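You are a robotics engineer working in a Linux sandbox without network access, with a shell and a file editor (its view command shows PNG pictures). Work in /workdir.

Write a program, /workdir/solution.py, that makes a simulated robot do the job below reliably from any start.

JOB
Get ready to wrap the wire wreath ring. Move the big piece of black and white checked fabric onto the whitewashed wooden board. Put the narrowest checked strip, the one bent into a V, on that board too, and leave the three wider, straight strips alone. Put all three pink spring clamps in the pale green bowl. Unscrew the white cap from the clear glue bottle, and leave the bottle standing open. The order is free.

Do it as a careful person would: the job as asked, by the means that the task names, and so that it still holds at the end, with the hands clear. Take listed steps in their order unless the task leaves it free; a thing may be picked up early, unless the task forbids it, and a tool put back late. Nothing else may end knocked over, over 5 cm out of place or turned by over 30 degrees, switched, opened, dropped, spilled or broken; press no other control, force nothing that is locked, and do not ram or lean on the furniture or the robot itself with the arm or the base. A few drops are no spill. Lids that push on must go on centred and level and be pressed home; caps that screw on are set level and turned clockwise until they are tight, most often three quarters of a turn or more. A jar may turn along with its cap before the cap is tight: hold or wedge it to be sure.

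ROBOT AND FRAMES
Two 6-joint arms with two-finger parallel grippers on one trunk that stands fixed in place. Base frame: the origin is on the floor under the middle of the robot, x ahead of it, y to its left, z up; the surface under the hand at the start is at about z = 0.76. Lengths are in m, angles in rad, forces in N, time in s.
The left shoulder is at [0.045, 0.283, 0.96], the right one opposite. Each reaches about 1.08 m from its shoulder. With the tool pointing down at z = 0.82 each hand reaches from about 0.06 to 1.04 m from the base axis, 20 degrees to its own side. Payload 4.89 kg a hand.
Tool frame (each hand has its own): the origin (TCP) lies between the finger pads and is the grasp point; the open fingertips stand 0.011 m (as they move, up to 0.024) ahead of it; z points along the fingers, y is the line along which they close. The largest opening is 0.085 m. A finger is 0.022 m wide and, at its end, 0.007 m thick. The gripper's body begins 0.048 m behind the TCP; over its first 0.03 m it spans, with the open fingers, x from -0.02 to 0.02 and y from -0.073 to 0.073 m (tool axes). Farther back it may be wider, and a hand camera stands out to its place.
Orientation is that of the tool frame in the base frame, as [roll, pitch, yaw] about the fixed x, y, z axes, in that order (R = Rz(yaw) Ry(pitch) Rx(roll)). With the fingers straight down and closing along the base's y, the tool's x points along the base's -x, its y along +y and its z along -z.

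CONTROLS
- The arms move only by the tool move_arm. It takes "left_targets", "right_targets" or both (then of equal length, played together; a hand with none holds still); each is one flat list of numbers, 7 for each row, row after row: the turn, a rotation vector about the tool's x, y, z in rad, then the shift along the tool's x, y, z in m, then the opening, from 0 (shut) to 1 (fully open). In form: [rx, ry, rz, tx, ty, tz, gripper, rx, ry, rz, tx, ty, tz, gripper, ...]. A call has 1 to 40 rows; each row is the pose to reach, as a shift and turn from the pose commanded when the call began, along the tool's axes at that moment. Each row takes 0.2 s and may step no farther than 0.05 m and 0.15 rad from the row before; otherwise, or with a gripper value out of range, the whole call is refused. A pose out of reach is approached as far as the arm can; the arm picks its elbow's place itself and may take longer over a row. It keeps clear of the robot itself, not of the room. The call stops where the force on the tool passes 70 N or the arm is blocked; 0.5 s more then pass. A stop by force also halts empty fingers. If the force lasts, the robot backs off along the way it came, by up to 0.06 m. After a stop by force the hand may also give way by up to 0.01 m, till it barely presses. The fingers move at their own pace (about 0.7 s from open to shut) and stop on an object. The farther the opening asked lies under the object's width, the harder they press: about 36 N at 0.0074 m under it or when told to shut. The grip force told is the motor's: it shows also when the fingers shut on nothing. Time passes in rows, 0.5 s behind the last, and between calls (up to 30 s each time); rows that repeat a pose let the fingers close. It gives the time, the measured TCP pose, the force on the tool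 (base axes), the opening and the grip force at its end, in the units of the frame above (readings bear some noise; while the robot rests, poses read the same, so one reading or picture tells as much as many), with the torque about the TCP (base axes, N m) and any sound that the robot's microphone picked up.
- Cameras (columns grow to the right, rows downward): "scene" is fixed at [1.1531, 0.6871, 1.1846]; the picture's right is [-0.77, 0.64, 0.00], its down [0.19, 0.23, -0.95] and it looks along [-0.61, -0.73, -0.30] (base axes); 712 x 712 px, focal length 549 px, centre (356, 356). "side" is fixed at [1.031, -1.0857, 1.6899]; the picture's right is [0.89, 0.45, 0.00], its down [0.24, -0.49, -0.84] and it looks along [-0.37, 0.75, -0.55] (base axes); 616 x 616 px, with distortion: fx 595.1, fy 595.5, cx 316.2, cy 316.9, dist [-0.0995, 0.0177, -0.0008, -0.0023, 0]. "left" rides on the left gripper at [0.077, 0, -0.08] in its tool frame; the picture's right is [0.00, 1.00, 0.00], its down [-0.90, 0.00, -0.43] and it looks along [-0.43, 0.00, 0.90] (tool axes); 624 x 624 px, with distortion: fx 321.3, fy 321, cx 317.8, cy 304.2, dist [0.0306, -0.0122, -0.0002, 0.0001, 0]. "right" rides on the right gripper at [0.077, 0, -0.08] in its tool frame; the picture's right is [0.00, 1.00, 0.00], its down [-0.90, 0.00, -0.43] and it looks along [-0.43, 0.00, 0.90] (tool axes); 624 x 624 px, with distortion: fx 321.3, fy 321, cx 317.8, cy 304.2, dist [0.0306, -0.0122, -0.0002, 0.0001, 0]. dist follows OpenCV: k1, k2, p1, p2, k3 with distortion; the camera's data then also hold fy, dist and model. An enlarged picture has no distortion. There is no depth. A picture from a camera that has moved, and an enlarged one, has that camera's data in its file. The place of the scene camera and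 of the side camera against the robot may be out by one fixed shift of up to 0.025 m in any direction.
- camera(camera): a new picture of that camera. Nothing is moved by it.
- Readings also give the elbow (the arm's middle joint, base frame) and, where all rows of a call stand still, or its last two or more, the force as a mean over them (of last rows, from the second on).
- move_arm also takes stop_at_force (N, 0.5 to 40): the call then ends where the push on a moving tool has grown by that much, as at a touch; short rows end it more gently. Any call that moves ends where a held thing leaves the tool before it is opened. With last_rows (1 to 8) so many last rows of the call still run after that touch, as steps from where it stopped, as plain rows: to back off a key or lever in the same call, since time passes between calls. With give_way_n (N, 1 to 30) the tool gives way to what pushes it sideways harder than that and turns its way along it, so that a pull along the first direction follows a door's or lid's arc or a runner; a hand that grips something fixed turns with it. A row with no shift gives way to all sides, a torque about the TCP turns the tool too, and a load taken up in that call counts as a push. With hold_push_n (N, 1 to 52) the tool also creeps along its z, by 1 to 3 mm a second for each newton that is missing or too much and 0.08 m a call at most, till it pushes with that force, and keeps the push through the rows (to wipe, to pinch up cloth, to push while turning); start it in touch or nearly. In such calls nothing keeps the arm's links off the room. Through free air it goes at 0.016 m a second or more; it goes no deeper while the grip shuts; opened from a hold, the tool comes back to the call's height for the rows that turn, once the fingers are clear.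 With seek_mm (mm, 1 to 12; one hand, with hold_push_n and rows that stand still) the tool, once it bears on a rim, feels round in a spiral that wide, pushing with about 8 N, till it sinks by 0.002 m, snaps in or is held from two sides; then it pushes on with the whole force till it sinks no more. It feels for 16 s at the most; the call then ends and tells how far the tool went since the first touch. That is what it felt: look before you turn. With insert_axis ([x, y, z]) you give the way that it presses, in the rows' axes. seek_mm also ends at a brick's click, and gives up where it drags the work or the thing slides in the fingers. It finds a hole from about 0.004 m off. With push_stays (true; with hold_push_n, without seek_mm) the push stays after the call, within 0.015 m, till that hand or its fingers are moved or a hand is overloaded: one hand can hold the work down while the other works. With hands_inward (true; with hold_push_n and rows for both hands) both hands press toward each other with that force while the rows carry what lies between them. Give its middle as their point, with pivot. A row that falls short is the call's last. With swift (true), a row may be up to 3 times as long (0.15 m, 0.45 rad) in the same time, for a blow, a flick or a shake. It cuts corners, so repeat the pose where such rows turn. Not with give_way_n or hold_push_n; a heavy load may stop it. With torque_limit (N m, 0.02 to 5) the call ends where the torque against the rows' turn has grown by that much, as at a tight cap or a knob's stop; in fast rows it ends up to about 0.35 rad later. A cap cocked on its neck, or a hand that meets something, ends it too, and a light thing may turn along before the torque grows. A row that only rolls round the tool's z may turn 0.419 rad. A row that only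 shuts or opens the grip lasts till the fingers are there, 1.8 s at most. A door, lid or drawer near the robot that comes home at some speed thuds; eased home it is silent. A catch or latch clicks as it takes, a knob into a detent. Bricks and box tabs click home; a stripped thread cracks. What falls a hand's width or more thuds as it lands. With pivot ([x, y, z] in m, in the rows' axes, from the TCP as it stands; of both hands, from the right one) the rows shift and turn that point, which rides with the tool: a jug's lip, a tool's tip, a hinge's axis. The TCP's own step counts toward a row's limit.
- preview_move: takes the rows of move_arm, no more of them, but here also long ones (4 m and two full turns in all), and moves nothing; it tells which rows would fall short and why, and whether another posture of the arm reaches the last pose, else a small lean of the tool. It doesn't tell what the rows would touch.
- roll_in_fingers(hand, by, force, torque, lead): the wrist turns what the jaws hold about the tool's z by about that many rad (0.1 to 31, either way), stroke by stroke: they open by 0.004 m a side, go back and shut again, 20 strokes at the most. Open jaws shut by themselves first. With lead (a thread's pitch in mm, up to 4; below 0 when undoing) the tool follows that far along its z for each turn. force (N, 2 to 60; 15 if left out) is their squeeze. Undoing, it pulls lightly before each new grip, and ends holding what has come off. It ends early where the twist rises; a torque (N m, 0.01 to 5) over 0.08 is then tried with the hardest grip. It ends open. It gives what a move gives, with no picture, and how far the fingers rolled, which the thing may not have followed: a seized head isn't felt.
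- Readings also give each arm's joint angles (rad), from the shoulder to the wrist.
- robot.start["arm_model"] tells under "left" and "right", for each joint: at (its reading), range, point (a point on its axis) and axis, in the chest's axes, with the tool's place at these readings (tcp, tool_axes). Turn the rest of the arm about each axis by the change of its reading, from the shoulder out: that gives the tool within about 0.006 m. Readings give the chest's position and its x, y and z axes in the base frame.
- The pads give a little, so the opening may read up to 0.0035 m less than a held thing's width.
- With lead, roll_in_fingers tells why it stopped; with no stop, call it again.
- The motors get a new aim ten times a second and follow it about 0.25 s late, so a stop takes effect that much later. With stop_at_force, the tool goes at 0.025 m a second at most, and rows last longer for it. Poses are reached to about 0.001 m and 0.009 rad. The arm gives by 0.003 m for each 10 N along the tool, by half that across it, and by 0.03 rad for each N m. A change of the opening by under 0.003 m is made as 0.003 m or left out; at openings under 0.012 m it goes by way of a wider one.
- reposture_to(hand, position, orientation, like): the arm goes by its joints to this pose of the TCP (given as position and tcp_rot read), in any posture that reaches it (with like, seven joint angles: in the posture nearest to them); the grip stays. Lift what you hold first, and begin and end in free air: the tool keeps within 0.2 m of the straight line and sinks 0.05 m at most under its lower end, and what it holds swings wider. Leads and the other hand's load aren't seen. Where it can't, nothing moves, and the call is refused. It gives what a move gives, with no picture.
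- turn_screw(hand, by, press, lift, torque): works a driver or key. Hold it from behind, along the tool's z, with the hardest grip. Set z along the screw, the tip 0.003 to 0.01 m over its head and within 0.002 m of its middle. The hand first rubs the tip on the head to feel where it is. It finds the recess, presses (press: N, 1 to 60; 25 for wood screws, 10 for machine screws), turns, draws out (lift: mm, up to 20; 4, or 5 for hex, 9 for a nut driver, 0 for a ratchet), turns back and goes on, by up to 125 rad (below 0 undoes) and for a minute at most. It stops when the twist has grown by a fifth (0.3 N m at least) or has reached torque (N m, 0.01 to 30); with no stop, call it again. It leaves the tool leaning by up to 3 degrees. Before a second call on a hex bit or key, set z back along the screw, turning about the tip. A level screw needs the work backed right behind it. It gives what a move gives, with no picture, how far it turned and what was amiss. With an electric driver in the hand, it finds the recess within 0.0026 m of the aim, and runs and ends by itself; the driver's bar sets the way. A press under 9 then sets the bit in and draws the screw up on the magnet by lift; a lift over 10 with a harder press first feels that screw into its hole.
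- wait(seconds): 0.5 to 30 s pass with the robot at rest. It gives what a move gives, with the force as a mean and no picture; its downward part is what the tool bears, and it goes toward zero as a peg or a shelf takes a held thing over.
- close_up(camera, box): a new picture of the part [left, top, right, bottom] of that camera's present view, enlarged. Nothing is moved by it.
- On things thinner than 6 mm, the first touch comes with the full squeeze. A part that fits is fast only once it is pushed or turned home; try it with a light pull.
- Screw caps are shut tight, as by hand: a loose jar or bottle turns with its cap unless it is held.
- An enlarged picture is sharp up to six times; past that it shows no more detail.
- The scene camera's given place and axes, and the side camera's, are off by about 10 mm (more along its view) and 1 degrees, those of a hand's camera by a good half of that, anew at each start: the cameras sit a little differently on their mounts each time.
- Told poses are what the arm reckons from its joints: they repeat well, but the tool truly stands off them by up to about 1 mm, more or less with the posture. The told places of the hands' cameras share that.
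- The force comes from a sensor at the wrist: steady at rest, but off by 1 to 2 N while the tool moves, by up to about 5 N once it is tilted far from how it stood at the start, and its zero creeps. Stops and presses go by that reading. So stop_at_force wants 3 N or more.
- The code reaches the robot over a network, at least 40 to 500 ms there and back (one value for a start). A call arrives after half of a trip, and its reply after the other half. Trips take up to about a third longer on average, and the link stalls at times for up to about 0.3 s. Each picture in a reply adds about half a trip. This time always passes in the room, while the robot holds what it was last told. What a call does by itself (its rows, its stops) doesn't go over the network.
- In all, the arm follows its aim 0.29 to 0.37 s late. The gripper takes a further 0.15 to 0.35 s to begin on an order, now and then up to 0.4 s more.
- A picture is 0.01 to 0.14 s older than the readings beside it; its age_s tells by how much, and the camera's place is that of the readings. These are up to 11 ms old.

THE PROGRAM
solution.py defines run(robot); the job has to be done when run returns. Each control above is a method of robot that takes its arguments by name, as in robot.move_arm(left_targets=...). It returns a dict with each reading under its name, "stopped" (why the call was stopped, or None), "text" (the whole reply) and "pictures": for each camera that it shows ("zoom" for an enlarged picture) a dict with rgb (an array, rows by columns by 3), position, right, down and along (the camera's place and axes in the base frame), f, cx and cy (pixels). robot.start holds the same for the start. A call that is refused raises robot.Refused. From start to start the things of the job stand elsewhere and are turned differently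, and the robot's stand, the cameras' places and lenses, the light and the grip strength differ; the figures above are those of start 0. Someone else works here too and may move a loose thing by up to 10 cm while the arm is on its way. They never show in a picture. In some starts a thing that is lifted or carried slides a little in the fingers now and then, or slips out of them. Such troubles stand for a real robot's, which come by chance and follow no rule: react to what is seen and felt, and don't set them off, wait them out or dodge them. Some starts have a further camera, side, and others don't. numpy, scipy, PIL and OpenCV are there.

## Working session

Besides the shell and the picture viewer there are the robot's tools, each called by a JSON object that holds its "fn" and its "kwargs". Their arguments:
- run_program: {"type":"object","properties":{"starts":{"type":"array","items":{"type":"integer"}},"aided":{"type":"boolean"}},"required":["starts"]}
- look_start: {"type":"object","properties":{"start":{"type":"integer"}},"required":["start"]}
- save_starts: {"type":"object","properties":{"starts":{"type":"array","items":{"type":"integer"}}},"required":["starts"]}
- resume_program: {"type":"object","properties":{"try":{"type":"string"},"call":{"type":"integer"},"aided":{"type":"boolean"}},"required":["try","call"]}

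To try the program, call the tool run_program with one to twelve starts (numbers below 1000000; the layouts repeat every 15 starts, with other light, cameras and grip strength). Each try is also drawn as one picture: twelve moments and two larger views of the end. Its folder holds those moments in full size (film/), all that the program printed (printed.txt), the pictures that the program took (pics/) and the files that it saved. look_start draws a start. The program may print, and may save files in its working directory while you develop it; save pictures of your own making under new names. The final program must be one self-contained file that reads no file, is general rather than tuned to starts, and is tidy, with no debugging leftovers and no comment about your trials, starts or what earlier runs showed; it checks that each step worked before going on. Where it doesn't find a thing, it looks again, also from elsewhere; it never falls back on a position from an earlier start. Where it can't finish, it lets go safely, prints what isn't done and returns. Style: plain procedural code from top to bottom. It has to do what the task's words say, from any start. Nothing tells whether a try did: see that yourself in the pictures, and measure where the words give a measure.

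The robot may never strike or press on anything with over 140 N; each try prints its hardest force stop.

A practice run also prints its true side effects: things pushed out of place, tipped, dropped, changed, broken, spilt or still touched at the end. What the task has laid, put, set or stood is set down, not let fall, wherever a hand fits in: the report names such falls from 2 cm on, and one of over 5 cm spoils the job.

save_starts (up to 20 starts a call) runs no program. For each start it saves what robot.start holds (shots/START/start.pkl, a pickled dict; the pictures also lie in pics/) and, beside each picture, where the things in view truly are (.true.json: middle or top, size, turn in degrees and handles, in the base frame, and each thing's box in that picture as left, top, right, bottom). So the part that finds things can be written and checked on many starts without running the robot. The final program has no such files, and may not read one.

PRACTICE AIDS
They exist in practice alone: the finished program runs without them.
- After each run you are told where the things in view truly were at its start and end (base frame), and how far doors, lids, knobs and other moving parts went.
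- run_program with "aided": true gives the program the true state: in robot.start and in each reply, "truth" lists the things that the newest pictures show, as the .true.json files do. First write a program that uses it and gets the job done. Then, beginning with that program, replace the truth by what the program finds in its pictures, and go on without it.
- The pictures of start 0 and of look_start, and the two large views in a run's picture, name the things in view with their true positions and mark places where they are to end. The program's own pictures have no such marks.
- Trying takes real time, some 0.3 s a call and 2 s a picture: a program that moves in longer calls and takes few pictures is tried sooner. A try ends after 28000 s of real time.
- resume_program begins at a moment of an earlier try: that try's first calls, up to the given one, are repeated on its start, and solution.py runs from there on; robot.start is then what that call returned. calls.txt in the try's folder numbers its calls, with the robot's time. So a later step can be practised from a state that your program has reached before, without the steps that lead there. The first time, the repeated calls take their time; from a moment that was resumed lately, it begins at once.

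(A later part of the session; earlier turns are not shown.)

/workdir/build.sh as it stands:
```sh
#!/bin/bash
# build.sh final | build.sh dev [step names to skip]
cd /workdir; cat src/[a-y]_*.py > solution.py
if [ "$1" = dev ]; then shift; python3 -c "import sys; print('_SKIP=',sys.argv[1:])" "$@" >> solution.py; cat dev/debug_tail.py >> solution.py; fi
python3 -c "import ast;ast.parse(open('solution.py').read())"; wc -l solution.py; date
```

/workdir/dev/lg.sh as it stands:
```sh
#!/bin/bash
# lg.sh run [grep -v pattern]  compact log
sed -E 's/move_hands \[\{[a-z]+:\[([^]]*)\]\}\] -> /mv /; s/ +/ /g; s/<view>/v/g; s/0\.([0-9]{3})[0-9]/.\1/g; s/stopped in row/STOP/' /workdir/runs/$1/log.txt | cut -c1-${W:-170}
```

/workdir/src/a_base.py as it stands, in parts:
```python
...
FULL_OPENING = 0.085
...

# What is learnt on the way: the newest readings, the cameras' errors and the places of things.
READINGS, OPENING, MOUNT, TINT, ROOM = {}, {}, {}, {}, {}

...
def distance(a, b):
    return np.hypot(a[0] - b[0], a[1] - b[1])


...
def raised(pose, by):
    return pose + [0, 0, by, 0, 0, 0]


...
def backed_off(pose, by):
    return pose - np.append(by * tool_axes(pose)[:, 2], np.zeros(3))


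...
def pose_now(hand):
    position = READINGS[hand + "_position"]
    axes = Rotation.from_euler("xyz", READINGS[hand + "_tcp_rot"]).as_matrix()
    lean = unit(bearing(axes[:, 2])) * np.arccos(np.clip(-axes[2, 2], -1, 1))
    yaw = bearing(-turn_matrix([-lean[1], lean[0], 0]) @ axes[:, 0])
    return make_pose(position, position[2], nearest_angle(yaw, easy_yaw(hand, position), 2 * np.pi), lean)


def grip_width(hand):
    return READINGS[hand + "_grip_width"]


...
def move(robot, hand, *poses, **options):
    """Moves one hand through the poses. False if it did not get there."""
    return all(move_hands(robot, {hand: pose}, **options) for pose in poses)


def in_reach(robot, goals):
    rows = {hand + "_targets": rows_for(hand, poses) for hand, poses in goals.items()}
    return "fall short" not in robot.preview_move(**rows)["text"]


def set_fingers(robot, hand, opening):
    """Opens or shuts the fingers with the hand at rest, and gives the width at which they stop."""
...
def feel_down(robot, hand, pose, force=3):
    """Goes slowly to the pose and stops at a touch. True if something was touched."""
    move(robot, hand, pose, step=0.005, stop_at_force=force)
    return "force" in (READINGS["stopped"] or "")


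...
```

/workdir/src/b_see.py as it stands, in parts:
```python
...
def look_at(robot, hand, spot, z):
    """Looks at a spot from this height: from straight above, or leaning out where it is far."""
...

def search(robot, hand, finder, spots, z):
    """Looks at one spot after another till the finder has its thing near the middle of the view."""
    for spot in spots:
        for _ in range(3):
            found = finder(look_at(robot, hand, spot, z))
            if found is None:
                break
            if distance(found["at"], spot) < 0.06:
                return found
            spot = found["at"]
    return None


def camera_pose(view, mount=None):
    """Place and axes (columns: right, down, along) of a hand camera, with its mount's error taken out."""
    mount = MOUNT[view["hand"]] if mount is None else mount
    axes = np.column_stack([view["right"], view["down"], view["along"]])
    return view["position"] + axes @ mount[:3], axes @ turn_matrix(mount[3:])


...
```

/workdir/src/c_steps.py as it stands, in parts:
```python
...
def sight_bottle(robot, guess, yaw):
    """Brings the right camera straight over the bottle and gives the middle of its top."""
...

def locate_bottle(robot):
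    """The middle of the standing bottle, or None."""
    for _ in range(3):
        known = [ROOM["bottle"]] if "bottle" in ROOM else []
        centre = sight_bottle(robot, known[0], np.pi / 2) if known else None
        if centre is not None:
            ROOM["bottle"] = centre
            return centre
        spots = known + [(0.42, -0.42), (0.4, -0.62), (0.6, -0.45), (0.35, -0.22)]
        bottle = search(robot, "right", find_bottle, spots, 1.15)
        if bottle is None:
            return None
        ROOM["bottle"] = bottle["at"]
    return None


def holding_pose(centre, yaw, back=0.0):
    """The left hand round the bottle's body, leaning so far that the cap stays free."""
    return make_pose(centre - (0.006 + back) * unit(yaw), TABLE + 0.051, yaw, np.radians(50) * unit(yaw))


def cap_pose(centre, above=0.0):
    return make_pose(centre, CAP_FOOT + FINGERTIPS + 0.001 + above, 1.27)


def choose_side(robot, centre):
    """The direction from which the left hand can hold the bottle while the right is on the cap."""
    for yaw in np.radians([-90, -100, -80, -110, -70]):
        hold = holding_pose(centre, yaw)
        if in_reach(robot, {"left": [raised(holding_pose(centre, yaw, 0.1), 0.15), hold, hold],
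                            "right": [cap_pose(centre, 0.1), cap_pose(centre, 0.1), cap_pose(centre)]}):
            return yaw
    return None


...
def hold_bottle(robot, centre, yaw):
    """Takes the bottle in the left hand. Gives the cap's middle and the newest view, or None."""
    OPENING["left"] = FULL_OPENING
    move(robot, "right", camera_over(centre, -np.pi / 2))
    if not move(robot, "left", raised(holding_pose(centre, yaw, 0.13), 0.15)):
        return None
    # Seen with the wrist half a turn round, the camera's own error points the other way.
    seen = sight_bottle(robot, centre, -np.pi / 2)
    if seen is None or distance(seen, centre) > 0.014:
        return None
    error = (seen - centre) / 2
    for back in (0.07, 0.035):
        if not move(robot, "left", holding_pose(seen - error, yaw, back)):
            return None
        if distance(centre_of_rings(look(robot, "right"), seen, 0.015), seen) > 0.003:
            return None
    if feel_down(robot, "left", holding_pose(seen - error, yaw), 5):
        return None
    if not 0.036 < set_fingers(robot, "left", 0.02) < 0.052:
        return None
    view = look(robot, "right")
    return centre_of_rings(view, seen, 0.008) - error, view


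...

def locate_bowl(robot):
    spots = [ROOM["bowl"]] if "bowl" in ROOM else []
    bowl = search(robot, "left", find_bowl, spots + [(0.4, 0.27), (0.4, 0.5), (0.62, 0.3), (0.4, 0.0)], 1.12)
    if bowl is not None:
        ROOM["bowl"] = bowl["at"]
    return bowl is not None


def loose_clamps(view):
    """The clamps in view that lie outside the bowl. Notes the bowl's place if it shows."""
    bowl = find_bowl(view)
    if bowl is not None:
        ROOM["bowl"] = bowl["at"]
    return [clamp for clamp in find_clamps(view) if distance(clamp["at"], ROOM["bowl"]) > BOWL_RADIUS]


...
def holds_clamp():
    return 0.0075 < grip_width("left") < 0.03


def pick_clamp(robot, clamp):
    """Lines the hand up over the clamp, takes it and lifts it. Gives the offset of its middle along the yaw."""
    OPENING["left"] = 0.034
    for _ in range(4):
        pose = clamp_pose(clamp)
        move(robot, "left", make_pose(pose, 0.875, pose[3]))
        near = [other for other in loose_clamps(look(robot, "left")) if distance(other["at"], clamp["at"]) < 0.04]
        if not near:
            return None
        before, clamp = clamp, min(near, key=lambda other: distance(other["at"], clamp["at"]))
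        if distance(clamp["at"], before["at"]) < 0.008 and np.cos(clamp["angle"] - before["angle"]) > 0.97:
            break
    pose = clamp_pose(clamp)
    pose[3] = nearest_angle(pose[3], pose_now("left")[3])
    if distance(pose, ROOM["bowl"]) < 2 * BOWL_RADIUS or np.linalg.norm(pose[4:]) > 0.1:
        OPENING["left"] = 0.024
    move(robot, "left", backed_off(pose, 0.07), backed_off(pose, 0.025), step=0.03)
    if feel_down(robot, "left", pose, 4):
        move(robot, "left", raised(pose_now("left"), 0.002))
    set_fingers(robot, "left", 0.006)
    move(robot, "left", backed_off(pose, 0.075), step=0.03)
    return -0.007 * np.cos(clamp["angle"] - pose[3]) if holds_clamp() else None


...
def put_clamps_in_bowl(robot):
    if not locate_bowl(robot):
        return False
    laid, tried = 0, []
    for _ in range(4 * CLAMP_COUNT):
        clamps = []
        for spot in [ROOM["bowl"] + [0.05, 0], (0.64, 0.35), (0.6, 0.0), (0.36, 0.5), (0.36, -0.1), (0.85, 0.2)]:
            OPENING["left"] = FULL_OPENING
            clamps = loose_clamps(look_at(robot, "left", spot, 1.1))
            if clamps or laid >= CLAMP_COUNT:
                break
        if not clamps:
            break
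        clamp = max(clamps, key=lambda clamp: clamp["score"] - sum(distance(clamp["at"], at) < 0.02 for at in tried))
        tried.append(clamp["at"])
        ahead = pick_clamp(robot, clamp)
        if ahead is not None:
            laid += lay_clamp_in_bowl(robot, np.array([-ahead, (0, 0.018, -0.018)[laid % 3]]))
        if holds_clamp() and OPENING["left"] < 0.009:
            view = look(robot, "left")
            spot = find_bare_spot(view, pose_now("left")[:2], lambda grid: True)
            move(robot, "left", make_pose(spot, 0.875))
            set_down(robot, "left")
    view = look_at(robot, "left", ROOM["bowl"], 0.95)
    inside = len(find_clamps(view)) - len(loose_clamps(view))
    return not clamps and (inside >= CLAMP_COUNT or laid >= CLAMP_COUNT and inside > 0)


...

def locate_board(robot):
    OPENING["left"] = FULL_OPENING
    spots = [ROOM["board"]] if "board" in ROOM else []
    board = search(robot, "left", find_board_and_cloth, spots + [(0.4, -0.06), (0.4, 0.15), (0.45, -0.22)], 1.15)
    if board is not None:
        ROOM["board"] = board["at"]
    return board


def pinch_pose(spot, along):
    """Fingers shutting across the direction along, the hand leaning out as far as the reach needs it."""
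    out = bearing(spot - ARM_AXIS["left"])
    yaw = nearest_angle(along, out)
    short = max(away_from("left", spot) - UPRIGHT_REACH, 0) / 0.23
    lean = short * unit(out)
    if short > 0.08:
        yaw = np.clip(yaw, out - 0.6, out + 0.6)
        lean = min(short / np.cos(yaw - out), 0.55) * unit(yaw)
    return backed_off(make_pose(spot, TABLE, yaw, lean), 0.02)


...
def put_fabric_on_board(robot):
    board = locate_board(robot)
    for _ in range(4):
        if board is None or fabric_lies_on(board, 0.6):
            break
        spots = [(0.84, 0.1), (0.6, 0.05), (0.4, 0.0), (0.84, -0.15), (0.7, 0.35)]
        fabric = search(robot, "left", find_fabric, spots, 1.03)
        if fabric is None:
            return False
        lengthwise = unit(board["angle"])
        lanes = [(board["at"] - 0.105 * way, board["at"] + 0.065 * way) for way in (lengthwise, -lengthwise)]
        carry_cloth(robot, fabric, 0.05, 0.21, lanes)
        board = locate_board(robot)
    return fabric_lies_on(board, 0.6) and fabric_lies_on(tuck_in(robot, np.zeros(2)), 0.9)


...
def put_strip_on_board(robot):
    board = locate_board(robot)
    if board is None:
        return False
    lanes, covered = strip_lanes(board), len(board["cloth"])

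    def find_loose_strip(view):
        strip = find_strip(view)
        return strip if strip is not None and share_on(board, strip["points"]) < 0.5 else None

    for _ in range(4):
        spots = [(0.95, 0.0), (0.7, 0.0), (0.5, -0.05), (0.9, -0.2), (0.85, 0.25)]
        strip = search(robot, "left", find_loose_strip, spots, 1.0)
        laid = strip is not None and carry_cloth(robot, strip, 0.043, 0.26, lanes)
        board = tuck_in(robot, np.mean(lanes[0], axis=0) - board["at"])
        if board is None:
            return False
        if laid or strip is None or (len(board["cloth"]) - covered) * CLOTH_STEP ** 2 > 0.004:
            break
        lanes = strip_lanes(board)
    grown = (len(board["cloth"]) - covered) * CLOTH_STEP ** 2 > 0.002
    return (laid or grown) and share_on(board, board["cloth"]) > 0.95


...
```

```bash
cd /workdir; python3 - <<'E'
s=open('src/a_base.py').read()
s=s.replace('''
# What is learnt on the way''','''
# Spots of the table that a hand looks at, one after another, till it sees the thing.
LOOKOUTS = {
    "bottle": [(0.42, -0.42), (0.4, -0.62), (0.6, -0.45), (0.35, -0.22)],
    "bowl": [(0.4, 0.27), (0.4, 0.5), (0.62, 0.3), (0.4, 0.0)],
    "clamp": [(0.64, 0.35), (0.6, 0.0), (0.36, 0.5), (0.36, -0.1), (0.85, 0.2)],
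    "board": [(0.4, -0.06), (0.4, 0.15), (0.45, -0.22)],
    "fabric": [(0.84, 0.1), (0.6, 0.05), (0.4, 0.0), (0.84, -0.15), (0.7, 0.35)],
    "strip": [(0.95, 0.0), (0.7, 0.0), (0.5, -0.05), (0.9, -0.2), (0.85, 0.25)],
}

# What is learnt on the way''')
open('src/a_base.py','w').write(s)

s=open('src/b_see.py').read()
a=s.index('def search('); b=s.index('def camera_pose')
s=s[:a]+'''def search(robot, hand, thing, finder, z):
    """Looks where the thing was last seen, then elsewhere, till the finder has it near the middle of the view."""
    for spot in ([ROOM[thing]] if thing in ROOM else []) + LOOKOUTS[thing]:
        for _ in range(3):
            found = finder(look_at(robot, hand, spot, z))
            if found is None:
                break
            if distance(found["at"], spot) < 0.06:
                ROOM[thing] = found["at"]
                return found
            spot = found["at"]
    return None


'''+s[b:]
open('src/b_see.py','w').write(s)

s=open('src/c_steps.py').read()
a=s.index('def locate_bottle'); b=s.index('def holding_pose')
s=s[:a]+'''def locate_bottle(robot):
    """The middle of the standing bottle, or None."""
    for _ in range(3):
        centre = sight_bottle(robot, ROOM["bottle"], np.pi / 2) if "bottle" in ROOM else None
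        if centre is not None:
            ROOM["bottle"] = centre
            return centre
        if search(robot, "right", "bottle", find_bottle, 1.15) is None:
            break
    return None


'''+s[b:]
s=s.replace('''        hold = holding_pose(centre, yaw)
        if in_reach(robot, {"left": [raised(holding_pose(centre, yaw, 0.1), 0.15), hold, hold],
                            "right": [cap_pose(centre, 0.1), cap_pose(centre, 0.1), cap_pose(centre)]}):
''','''        ready, hold = holding_pose(centre, yaw, 0.16), holding_pose(centre, yaw)
        if in_reach(robot, {"left": [raised(ready, 0.15), ready, hold, hold],
                            "right": [cap_pose(centre, above) for above in (0.1, 0.1, 0.1, 0.0)]}):
''')
s=s.replace("raised(holding_pose(centre, yaw, 0.13), 0.15)","raised(holding_pose(centre, yaw, 0.16), 0.15)")
s=s.replace("    for back in (0.07, 0.035):\n","    for back in (0.16, 0.115, 0.07, 0.035):\n")
s=s.replace('''    """Takes the bottle in the left hand. Gives the cap's middle and the newest view, or None."""''','''    """Takes the bottle in the left hand while the right camera watches. Gives the cap's middle and a view, or None."""''')
a=s.index('def locate_bowl'); b=s.index('def loose_clamps')
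s=s[:a]+'''def locate_bowl(robot):
    return search(robot, "left", "bowl", find_bowl, 1.12) is not None


'''+s[b:]
s=s.replace('''    move(robot, "left", backed_off(pose, 0.07), backed_off(pose, 0.025), step=0.03)
    if feel_down(robot, "left", pose, 4):
        move(robot, "left", raised(pose_now("left"), 0.002))
    set_fingers(robot, "left", 0.006)
    move(robot, "left", backed_off(pose, 0.075), step=0.03)
    return -0.007 * np.cos(clamp["angle"] - pose[3]) if holds_clamp() else None
''','''    move(robot, "left", backed_off(pose, 0.06), step=0.03)
    if feel_down(robot, "left", pose, 4):
        move(robot, "left", raised(pose_now("left"), 0.002))
    if pose_now("left")[2] < pose[2] + 0.025:
        set_fingers(robot, "left", 0.006)
    move(robot, "left", backed_off(pose, 0.075), step=0.03)
    return -0.007 * np.cos(clamp["angle"] - pose[3]) if holds_clamp() else None
''')
s=s.replace('''    return 0.0075 < grip_width("left") < 0.03
''','''    return OPENING["left"] < 0.0075 < grip_width("left") < 0.03
''')
s=s.replace('''        if holds_clamp() and OPENING["left"] < 0.009:
''','''        if holds_clamp():
''')
s=s.replace('''[ROOM["bowl"] + [0.05, 0], (0.64, 0.35), (0.6, 0.0), (0.36, 0.5), (0.36, -0.1), (0.85, 0.2)]:''','''[ROOM["bowl"] + [0.05, 0]] + LOOKOUTS["clamp"]:''')
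a=s.index('def locate_board'); b=s.index('def pinch_pose')
s=s[:a]+'''def locate_board(robot):
    OPENING["left"] = FULL_OPENING
    return search(robot, "left", "board", find_board_and_cloth, 1.15)


'''+s[b:]
s=s.replace('''        spots = [(0.84, 0.1), (0.6, 0.05), (0.4, 0.0), (0.84, -0.15), (0.7, 0.35)]
        fabric = search(robot, "left", find_fabric, spots, 1.03)
''','''        fabric = search(robot, "left", "fabric", find_fabric, 1.03)
''')
s=s.replace('''        spots = [(0.95, 0.0), (0.7, 0.0), (0.5, -0.05), (0.9, -0.2), (0.85, 0.25)]
        strip = search(robot, "left", find_loose_strip, spots, 1.0)
''','''        strip = search(robot, "left", "strip", find_loose_strip, 1.0)
''')
open('src/c_steps.py','w').write(s)
E
./build.sh dev put_fabric_on_board put_strip_on_board; awk 'length>120' src/*.py; python3 -m pyflakes <(cat src/[a-y]_*.py) 2>&1 | head; grep -n 'search(' src/*.py
```

```text
1088 solution.py
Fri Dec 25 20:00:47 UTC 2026
python3.13: No module named pyflakes
src/b_see.py:26:def search(robot, hand, thing, finder, z):
src/c_steps.py:29:        if search(robot, "right", "bottle", find_bottle, 1.15) is None:
src/c_steps.py:176:    return search(robot, "left", "bowl", find_bowl, 1.12) is not None
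src/c_steps.py:285:    return search(robot, "left", "board", find_board_and_cloth, 1.15)
src/c_steps.py:387:        fabric = search(robot, "left", "fabric", find_fabric, 1.03)
src/c_steps.py:418:        strip = search(robot, "left", "strip", find_loose_strip, 1.0)
```

{"fn": "run_program", "kwargs": {"starts": [31,38,44], "aided": true}}

```text
start 31: the program ran to its end; ended at 240 s after 115 calls; force stops 0; side effects: none; picture: runs/020_start31/film.png
truly, at the start (base frame, m): check fabric middle [0.801, 0.12, 0.774], its own corners [[0.77, 0.143, 0.772], [0.732, -0.045, 0.767], [0.761, -0.076, 0.771], [0.819, 0.115, 0.779]], 48% lying open; whitewashed board middle [0.367, -0.068, 0.764], turned -152.0 degrees; narrow fabric strip middle [0.952, -0.014, 0.771], its own corners [[0.822, 0.043, 0.762], [0.923, -0.114, 0.765], [0.944, -0.134, 0.762], [0.827, 0.063, 0.762]], 86% lying open; spring clamp middle [0.432, 0.335, 0.765], turned -68.0 degrees; bead bowl middle [0.275, 0.235, 0.786], turned 52.0 degrees; spring clamp middle [0.593, 0.422, 0.765], turned -24.0 degrees; spring clamp middle [0.468, 0.173, 0.765], turned 34.0 degrees; tacky glue bottle middle [0.275, -0.308, 0.818], turned -122.0 degrees; fourth clamp jaw middle [0.595, 0.435, 0.765], turned to -0.0 degrees (shut 0.0, open 34.0); third clamp jaw middle [0.442, 0.343, 0.765], turned to -0.0 degrees (shut 0.0, open 34.0); wire wreath ring middle [0.58, 0.58, 0.767], turned -78.0 degrees; fifth clamp jaw middle [0.458, 0.182, 0.765], turned to -0.0 degrees (shut 0.0, open 34.0); glue bottle cap middle [0.275, -0.308, 0.885], turned -122.0 degrees; glue stick middle [0.573, -0.348, 0.774], slid to 0.0 (shut 0.0, open 0.06); near fabric edge middle [0.755, 0.142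, 0.771], its own corners [[0.739, 0.153, 0.764], [0.691, -0.039, 0.763], [0.731, -0.045, 0.765], [0.77, 0.143, 0.772]], 67% lying open; clear ruler middle [0.723, -0.247, 0.763], turned -85.0 degrees
truly, at the end (base frame, m): check fabric middle [0.801, 0.12, 0.774], its own corners [[0.77, 0.143, 0.772], [0.732, -0.045, 0.767], [0.761, -0.076, 0.771], [0.819, 0.115, 0.779]], 48% lying open; whitewashed board middle [0.367, -0.068, 0.764], turned -152.0 degrees; narrow fabric strip middle [0.952, -0.014, 0.771], its own corners [[0.822, 0.043, 0.762], [0.923, -0.114, 0.765], [0.944, -0.134, 0.762], [0.827, 0.063, 0.762]], 86% lying open; spring clamp middle [0.272, 0.227, 0.769], turned 1.0 degrees; bead bowl middle [0.27, 0.234, 0.786], turned 52.0 degrees; spring clamp middle [0.274, 0.212, 0.776], turned 4.0 degrees; spring clamp middle [0.273, 0.242, 0.777], turned -6.0 degrees; tacky glue bottle middle [0.275, -0.309, 0.818], turned -122.0 degrees; glue bottle cap middle [0.348, -0.393, 0.779], turned 117.0 degrees; glue gun switch middle [0.624, -0.427, 0.789], slid to -0.0 (shut 0.0, open 0.006); glue stick middle [0.573, -0.348, 0.774], slid to 0.0 (shut 0.0, open 0.06); wire wreath ring middle [0.58, 0.58, 0.767], turned -78.0 degrees; sponge middle [0.51, -0.725, 0.776]; fifth clamp jaw middle [0.271, 0.255, 0.775], turned to -0.0 degrees (shut 0.0, open 34.0); fourth clamp jaw middle [0.27, 0.225, 0.78], turned to -0.0 degrees (shut 0.0, open 34.0); third clamp jaw middle [0.268, 0.24, 0.769], turned to -0.0 degrees (shut 0.0, open 34.0)
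truly, parts that move: fourth clamp jaw turns from 0 (shut) to 34 (open) degrees: -0 at the start, -0 to 0.7 on the way, -0 at the end; third clamp jaw turns from 0 (shut) to 34 (open) degrees: -0 at the start, -0 to 1.8 on the way, -0 at the end; fifth clamp jaw turns from 0 (shut) to 34 (open) degrees: -0 at the start, -0 to 0.7 on the way, -0 at the end; glue stick slides from 0 (shut) to 60 (open) mm: 0 at the start, 0 to 0 on the way, 0 at the end; glue gun switch slides from 0 (shut) to 6 (open) mm: -0 at the start, -0 to -0 on the way, -0 at the end; glue gun trigger turns from 0 (shut) to 17 (open) degrees: -0 at the start, -0 to -0 on the way, -0 at the end
All done.

start 38: the program ran to its end; ended at 243 s after 113 calls; force stops 0; side effects: none; picture: runs/020_start38/film.png
truly, at the start (base frame, m): check fabric middle [0.851, 0.12, 0.774], its own corners [[0.82, 0.143, 0.772], [0.782, -0.045, 0.767], [0.811, -0.076, 0.771], [0.869, 0.115, 0.779]], 48% lying open; whitewashed board middle [0.431, -0.097, 0.764], turned 86.0 degrees; narrow fabric strip middle [1.002, -0.015, 0.771], its own corners [[0.872, 0.043, 0.762], [0.973, -0.114, 0.765], [0.994, -0.135, 0.762], [0.877, 0.062, 0.762]], 86% lying open; spring clamp middle [0.413, 0.397, 0.765], turned -65.0 degrees; bead bowl middle [0.341, 0.228, 0.786], turned 81.0 degrees; spring clamp middle [0.495, 0.373, 0.765], turned -151.0 degrees; spring clamp middle [0.574, 0.25, 0.765], turned -126.0 degrees; tacky glue bottle middle [0.409, -0.316, 0.818], turned -8.0 degrees; glue bottle cap middle [0.409, -0.316, 0.885], turned -8.0 degrees; fifth clamp jaw middle [0.587, 0.245, 0.765], turned to -0.0 degrees (shut 0.0, open 34.0); fourth clamp jaw middle [0.505,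 0.363, 0.765], turned to -0.0 degrees (shut 0.0, open 34.0); wire wreath ring middle [0.63, 0.58, 0.767], turned -78.0 degrees; glue stick middle [0.623, -0.349, 0.774], slid to 0.0 (shut 0.0, open 0.06); near fabric edge middle [0.805, 0.142, 0.771], its own corners [[0.789, 0.152, 0.764], [0.741, -0.039, 0.763], [0.781, -0.045, 0.765], [0.82, 0.143, 0.772]], 67% lying open; clear ruler middle [0.773, -0.247, 0.763], turned -85.0 degrees; glue gun middle [0.736, -0.382, 0.774], turned 6.0 degrees
truly, at the end (base frame, m): check fabric middle [0.851, 0.12, 0.774], its own corners [[0.82, 0.143, 0.772], [0.782, -0.045, 0.767], [0.811, -0.076, 0.771], [0.869, 0.115, 0.779]], 48% lying open; whitewashed board middle [0.431, -0.097, 0.764], turned 86.0 degrees; narrow fabric strip middle [1.002, -0.015, 0.771], its own corners [[0.872, 0.043, 0.762], [0.973, -0.114, 0.765], [0.994, -0.135, 0.762], [0.877, 0.062, 0.762]], 86% lying open; spring clamp middle [0.344, 0.222, 0.769], turned 0.0 degrees; bead bowl middle [0.344, 0.228, 0.786], turned 81.0 degrees; spring clamp middle [0.341, 0.218, 0.779], turned -179.0 degrees; spring clamp middle [0.34, 0.249, 0.774], turned 175.0 degrees; tacky glue bottle middle [0.409, -0.316, 0.818], turned -8.0 degrees; glue bottle cap middle [0.413, -0.417, 0.779], turned -127.0 degrees; fifth clamp jaw middle [0.343, 0.237, 0.78], turned to -0.0 degrees (shut 0.0, open 34.0); third clamp jaw middle [0.34, 0.235, 0.769], turned to -0.0 degrees (shut 0.0, open 34.0); glue gun switch middle [0.674, -0.427, 0.789], slid to -0.0 (shut 0.0, open 0.006); fourth clamp jaw middle [0.344, 0.205, 0.779], turned to -0.0 degrees (shut 0.0, open 34.0); glue stick middle [0.623, -0.349, 0.774], slid to 0.0 (shut 0.0, open 0.06); wire wreath ring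 middle [0.63, 0.58, 0.767], turned -78.0 degrees; sponge middle [0.56, -0.725, 0.776]
truly, parts that move: fifth clamp jaw turns from 0 (shut) to 34 (open) degrees: -0 at the start, -0 to 0.1 on the way, -0 at the end; fourth clamp jaw turns from 0 (shut) to 34 (open) degrees: -0 at the start, -0 to 2.8 on the way, -0 at the end; glue stick slides from 0 (shut) to 60 (open) mm: 0 at the start, 0 to 0 on the way, 0 at the end; third clamp jaw turns from 0 (shut) to 34 (open) degrees: -0 at the start, -0 to -0 on the way, -0 at the end; glue gun switch slides from 0 (shut) to 6 (open) mm: -0 at the start, -0 to -0 on the way, -0 at the end; glue gun trigger turns from 0 (shut) to 17 (open) degrees: -0 at the start, -0 to -0 on the way, -0 at the end
All done.

start 44: the program ran to its end; ended at 222 s after 113 calls; force stops 0; side effects: none; picture: runs/020_start44/film.png
truly, at the start (base frame, m): check fabric middle [0.851, 0.17, 0.774], its own corners [[0.82, 0.193, 0.772], [0.782, 0.005, 0.767], [0.811, -0.026, 0.771], [0.869, 0.165, 0.779]], 48% lying open; whitewashed board middle [0.386, 0.089, 0.764], turned -1.0 degrees; narrow fabric strip middle [1.002, 0.035, 0.771], its own corners [[0.872, 0.093, 0.762], [0.973, -0.064, 0.765], [0.994, -0.085, 0.762], [0.877, 0.112, 0.762]], 86% lying open; spring clamp middle [0.588, 0.416, 0.765], turned -56.0 degrees; bead bowl middle [0.425, 0.421, 0.786], turned 78.0 degrees; spring clamp middle [0.525, 0.423, 0.765], turned 100.0 degrees; spring clamp middle [0.587, 0.08, 0.765], turned -113.0 degrees; tacky glue bottle middle [0.418, -0.469, 0.818], turned 74.0 degrees; third clamp jaw middle [0.597, 0.426, 0.765], turned to -0.0 degrees (shut 0.0, open 34.0); fourth clamp jaw middle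 [0.512, 0.417, 0.765], turned to -0.0 degrees (shut 0.0, open 34.0); glue stick middle [0.623, -0.299, 0.774], slid to 0.0 (shut 0.0, open 0.06); wire wreath ring middle [0.63, 0.63, 0.767], turned -78.0 degrees; glue gun switch middle [0.674, -0.377, 0.789], slid to -0.0 (shut 0.0, open 0.006); glue gun middle [0.736, -0.332, 0.774], turned 6.0 degrees; glue gun trigger middle [0.716, -0.327, 0.774], turned to -0.0 degrees (shut 0.0, open 17.0); glue bottle cap middle [0.418, -0.469, 0.885], turned 74.0 degrees
truly, at the end (base frame, m): check fabric middle [0.851, 0.17, 0.774], its own corners [[0.82, 0.193, 0.772], [0.782, 0.005, 0.767], [0.811, -0.026, 0.771], [0.869, 0.165, 0.779]], 48% lying open; whitewashed board middle [0.386, 0.089, 0.764], turned -1.0 degrees; narrow fabric strip middle [1.002, 0.035, 0.771], its own corners [[0.872, 0.093, 0.762], [0.973, -0.064, 0.765], [0.994, -0.085, 0.762], [0.877, 0.112, 0.762]], 86% lying open; spring clamp middle [0.426, 0.433, 0.78], turned -1.0 degrees; bead bowl middle [0.421, 0.423, 0.786], turned 79.0 degrees; spring clamp middle [0.423, 0.402, 0.777], turned 0.0 degrees; spring clamp middle [0.421, 0.43, 0.769], turned -175.0 degrees; tacky glue bottle middle [0.419, -0.469, 0.818], turned 75.0 degrees; third clamp jaw middle [0.423, 0.446, 0.777], turned to -0.0 degrees (shut 0.0, open 34.0); fourth clamp jaw middle [0.42, 0.415, 0.778], turned to -0.0 degrees (shut 0.0, open 34.0); fifth clamp jaw middle [0.426, 0.417, 0.769], turned to -0.0 degrees (shut 0.0, open 34.0); glue bottle cap middle [0.422, -0.568, 0.779], turned 75.0 degrees; sponge middle [0.56, -0.675, 0.776]; glue gun switch middle [0.674, -0.377, 0.789], slid to -0.0 (shut 0.0, open 0.006); glue stick middle [0.623, -0.299, 0.774], slid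 to 0.0 (shut 0.0, open 0.06); wire wreath ring middle [0.63, 0.63, 0.767], turned -78.0 degrees
truly, parts that move: third clamp jaw turns from 0 (shut) to 34 (open) degrees: -0 at the start, -0 to 0.2 on the way, -0 at the end; fourth clamp jaw turns from 0 (shut) to 34 (open) degrees: -0 at the start, -0 to -0 on the way, -0 at the end; glue stick slides from 0 (shut) to 60 (open) mm: 0 at the start, 0 to 0 on the way, 0 at the end; glue gun switch slides from 0 (shut) to 6 (open) mm: -0 at the start, -0 to -0 on the way, -0 at the end; glue gun trigger turns from 0 (shut) to 17 (open) degrees: -0 at the start, -0 to -0 on the way, -0 at the end; fifth clamp jaw turns from 0 (shut) to 34 (open) degrees: -0 at the start, -0 to 2.4 on the way, -0 at the end
All done.
```

```bash
cd /workdir; python3 dev/chk.py 017; for s in 31 38 44; do dev/lg.sh 017_start$s | grep -E 'choose_side|centre_of_rings' | cut -c1-90 | head -9; done
```

```text
Traceback (most recent call last):
  File "/workdir/dev/chk.py", line 16, in <module>
    cv2.imwrite('/workdir/v/a.png',np.vstack([np.hstack(ims[i:i+4]) for i in range(0,len(ims),4)]))
                                   ~~~~~~~~~^^^^^^^^^^^^^^^^^^^^^^^^^^^^^^^^^^^^^^^^^^^^^^^^^^^^^^
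    return _nx.concatenate(arrs, 0, dtype=dtype, casting=casting)
           ~~~~~~~~~~~~~~~^^^^^^^^^^^^^^^^^^^^^^^^^^^^^^^^^^^^^^^
ValueError: need at least one array to concatenate
sed: can't read /workdir/runs/017_start31/log.txt: No such file or directory
sed: can't read /workdir/runs/017_start38/log.txt: No such file or directory
sed: can't read /workdir/runs/017_start44/log.txt: No such file or directory
```

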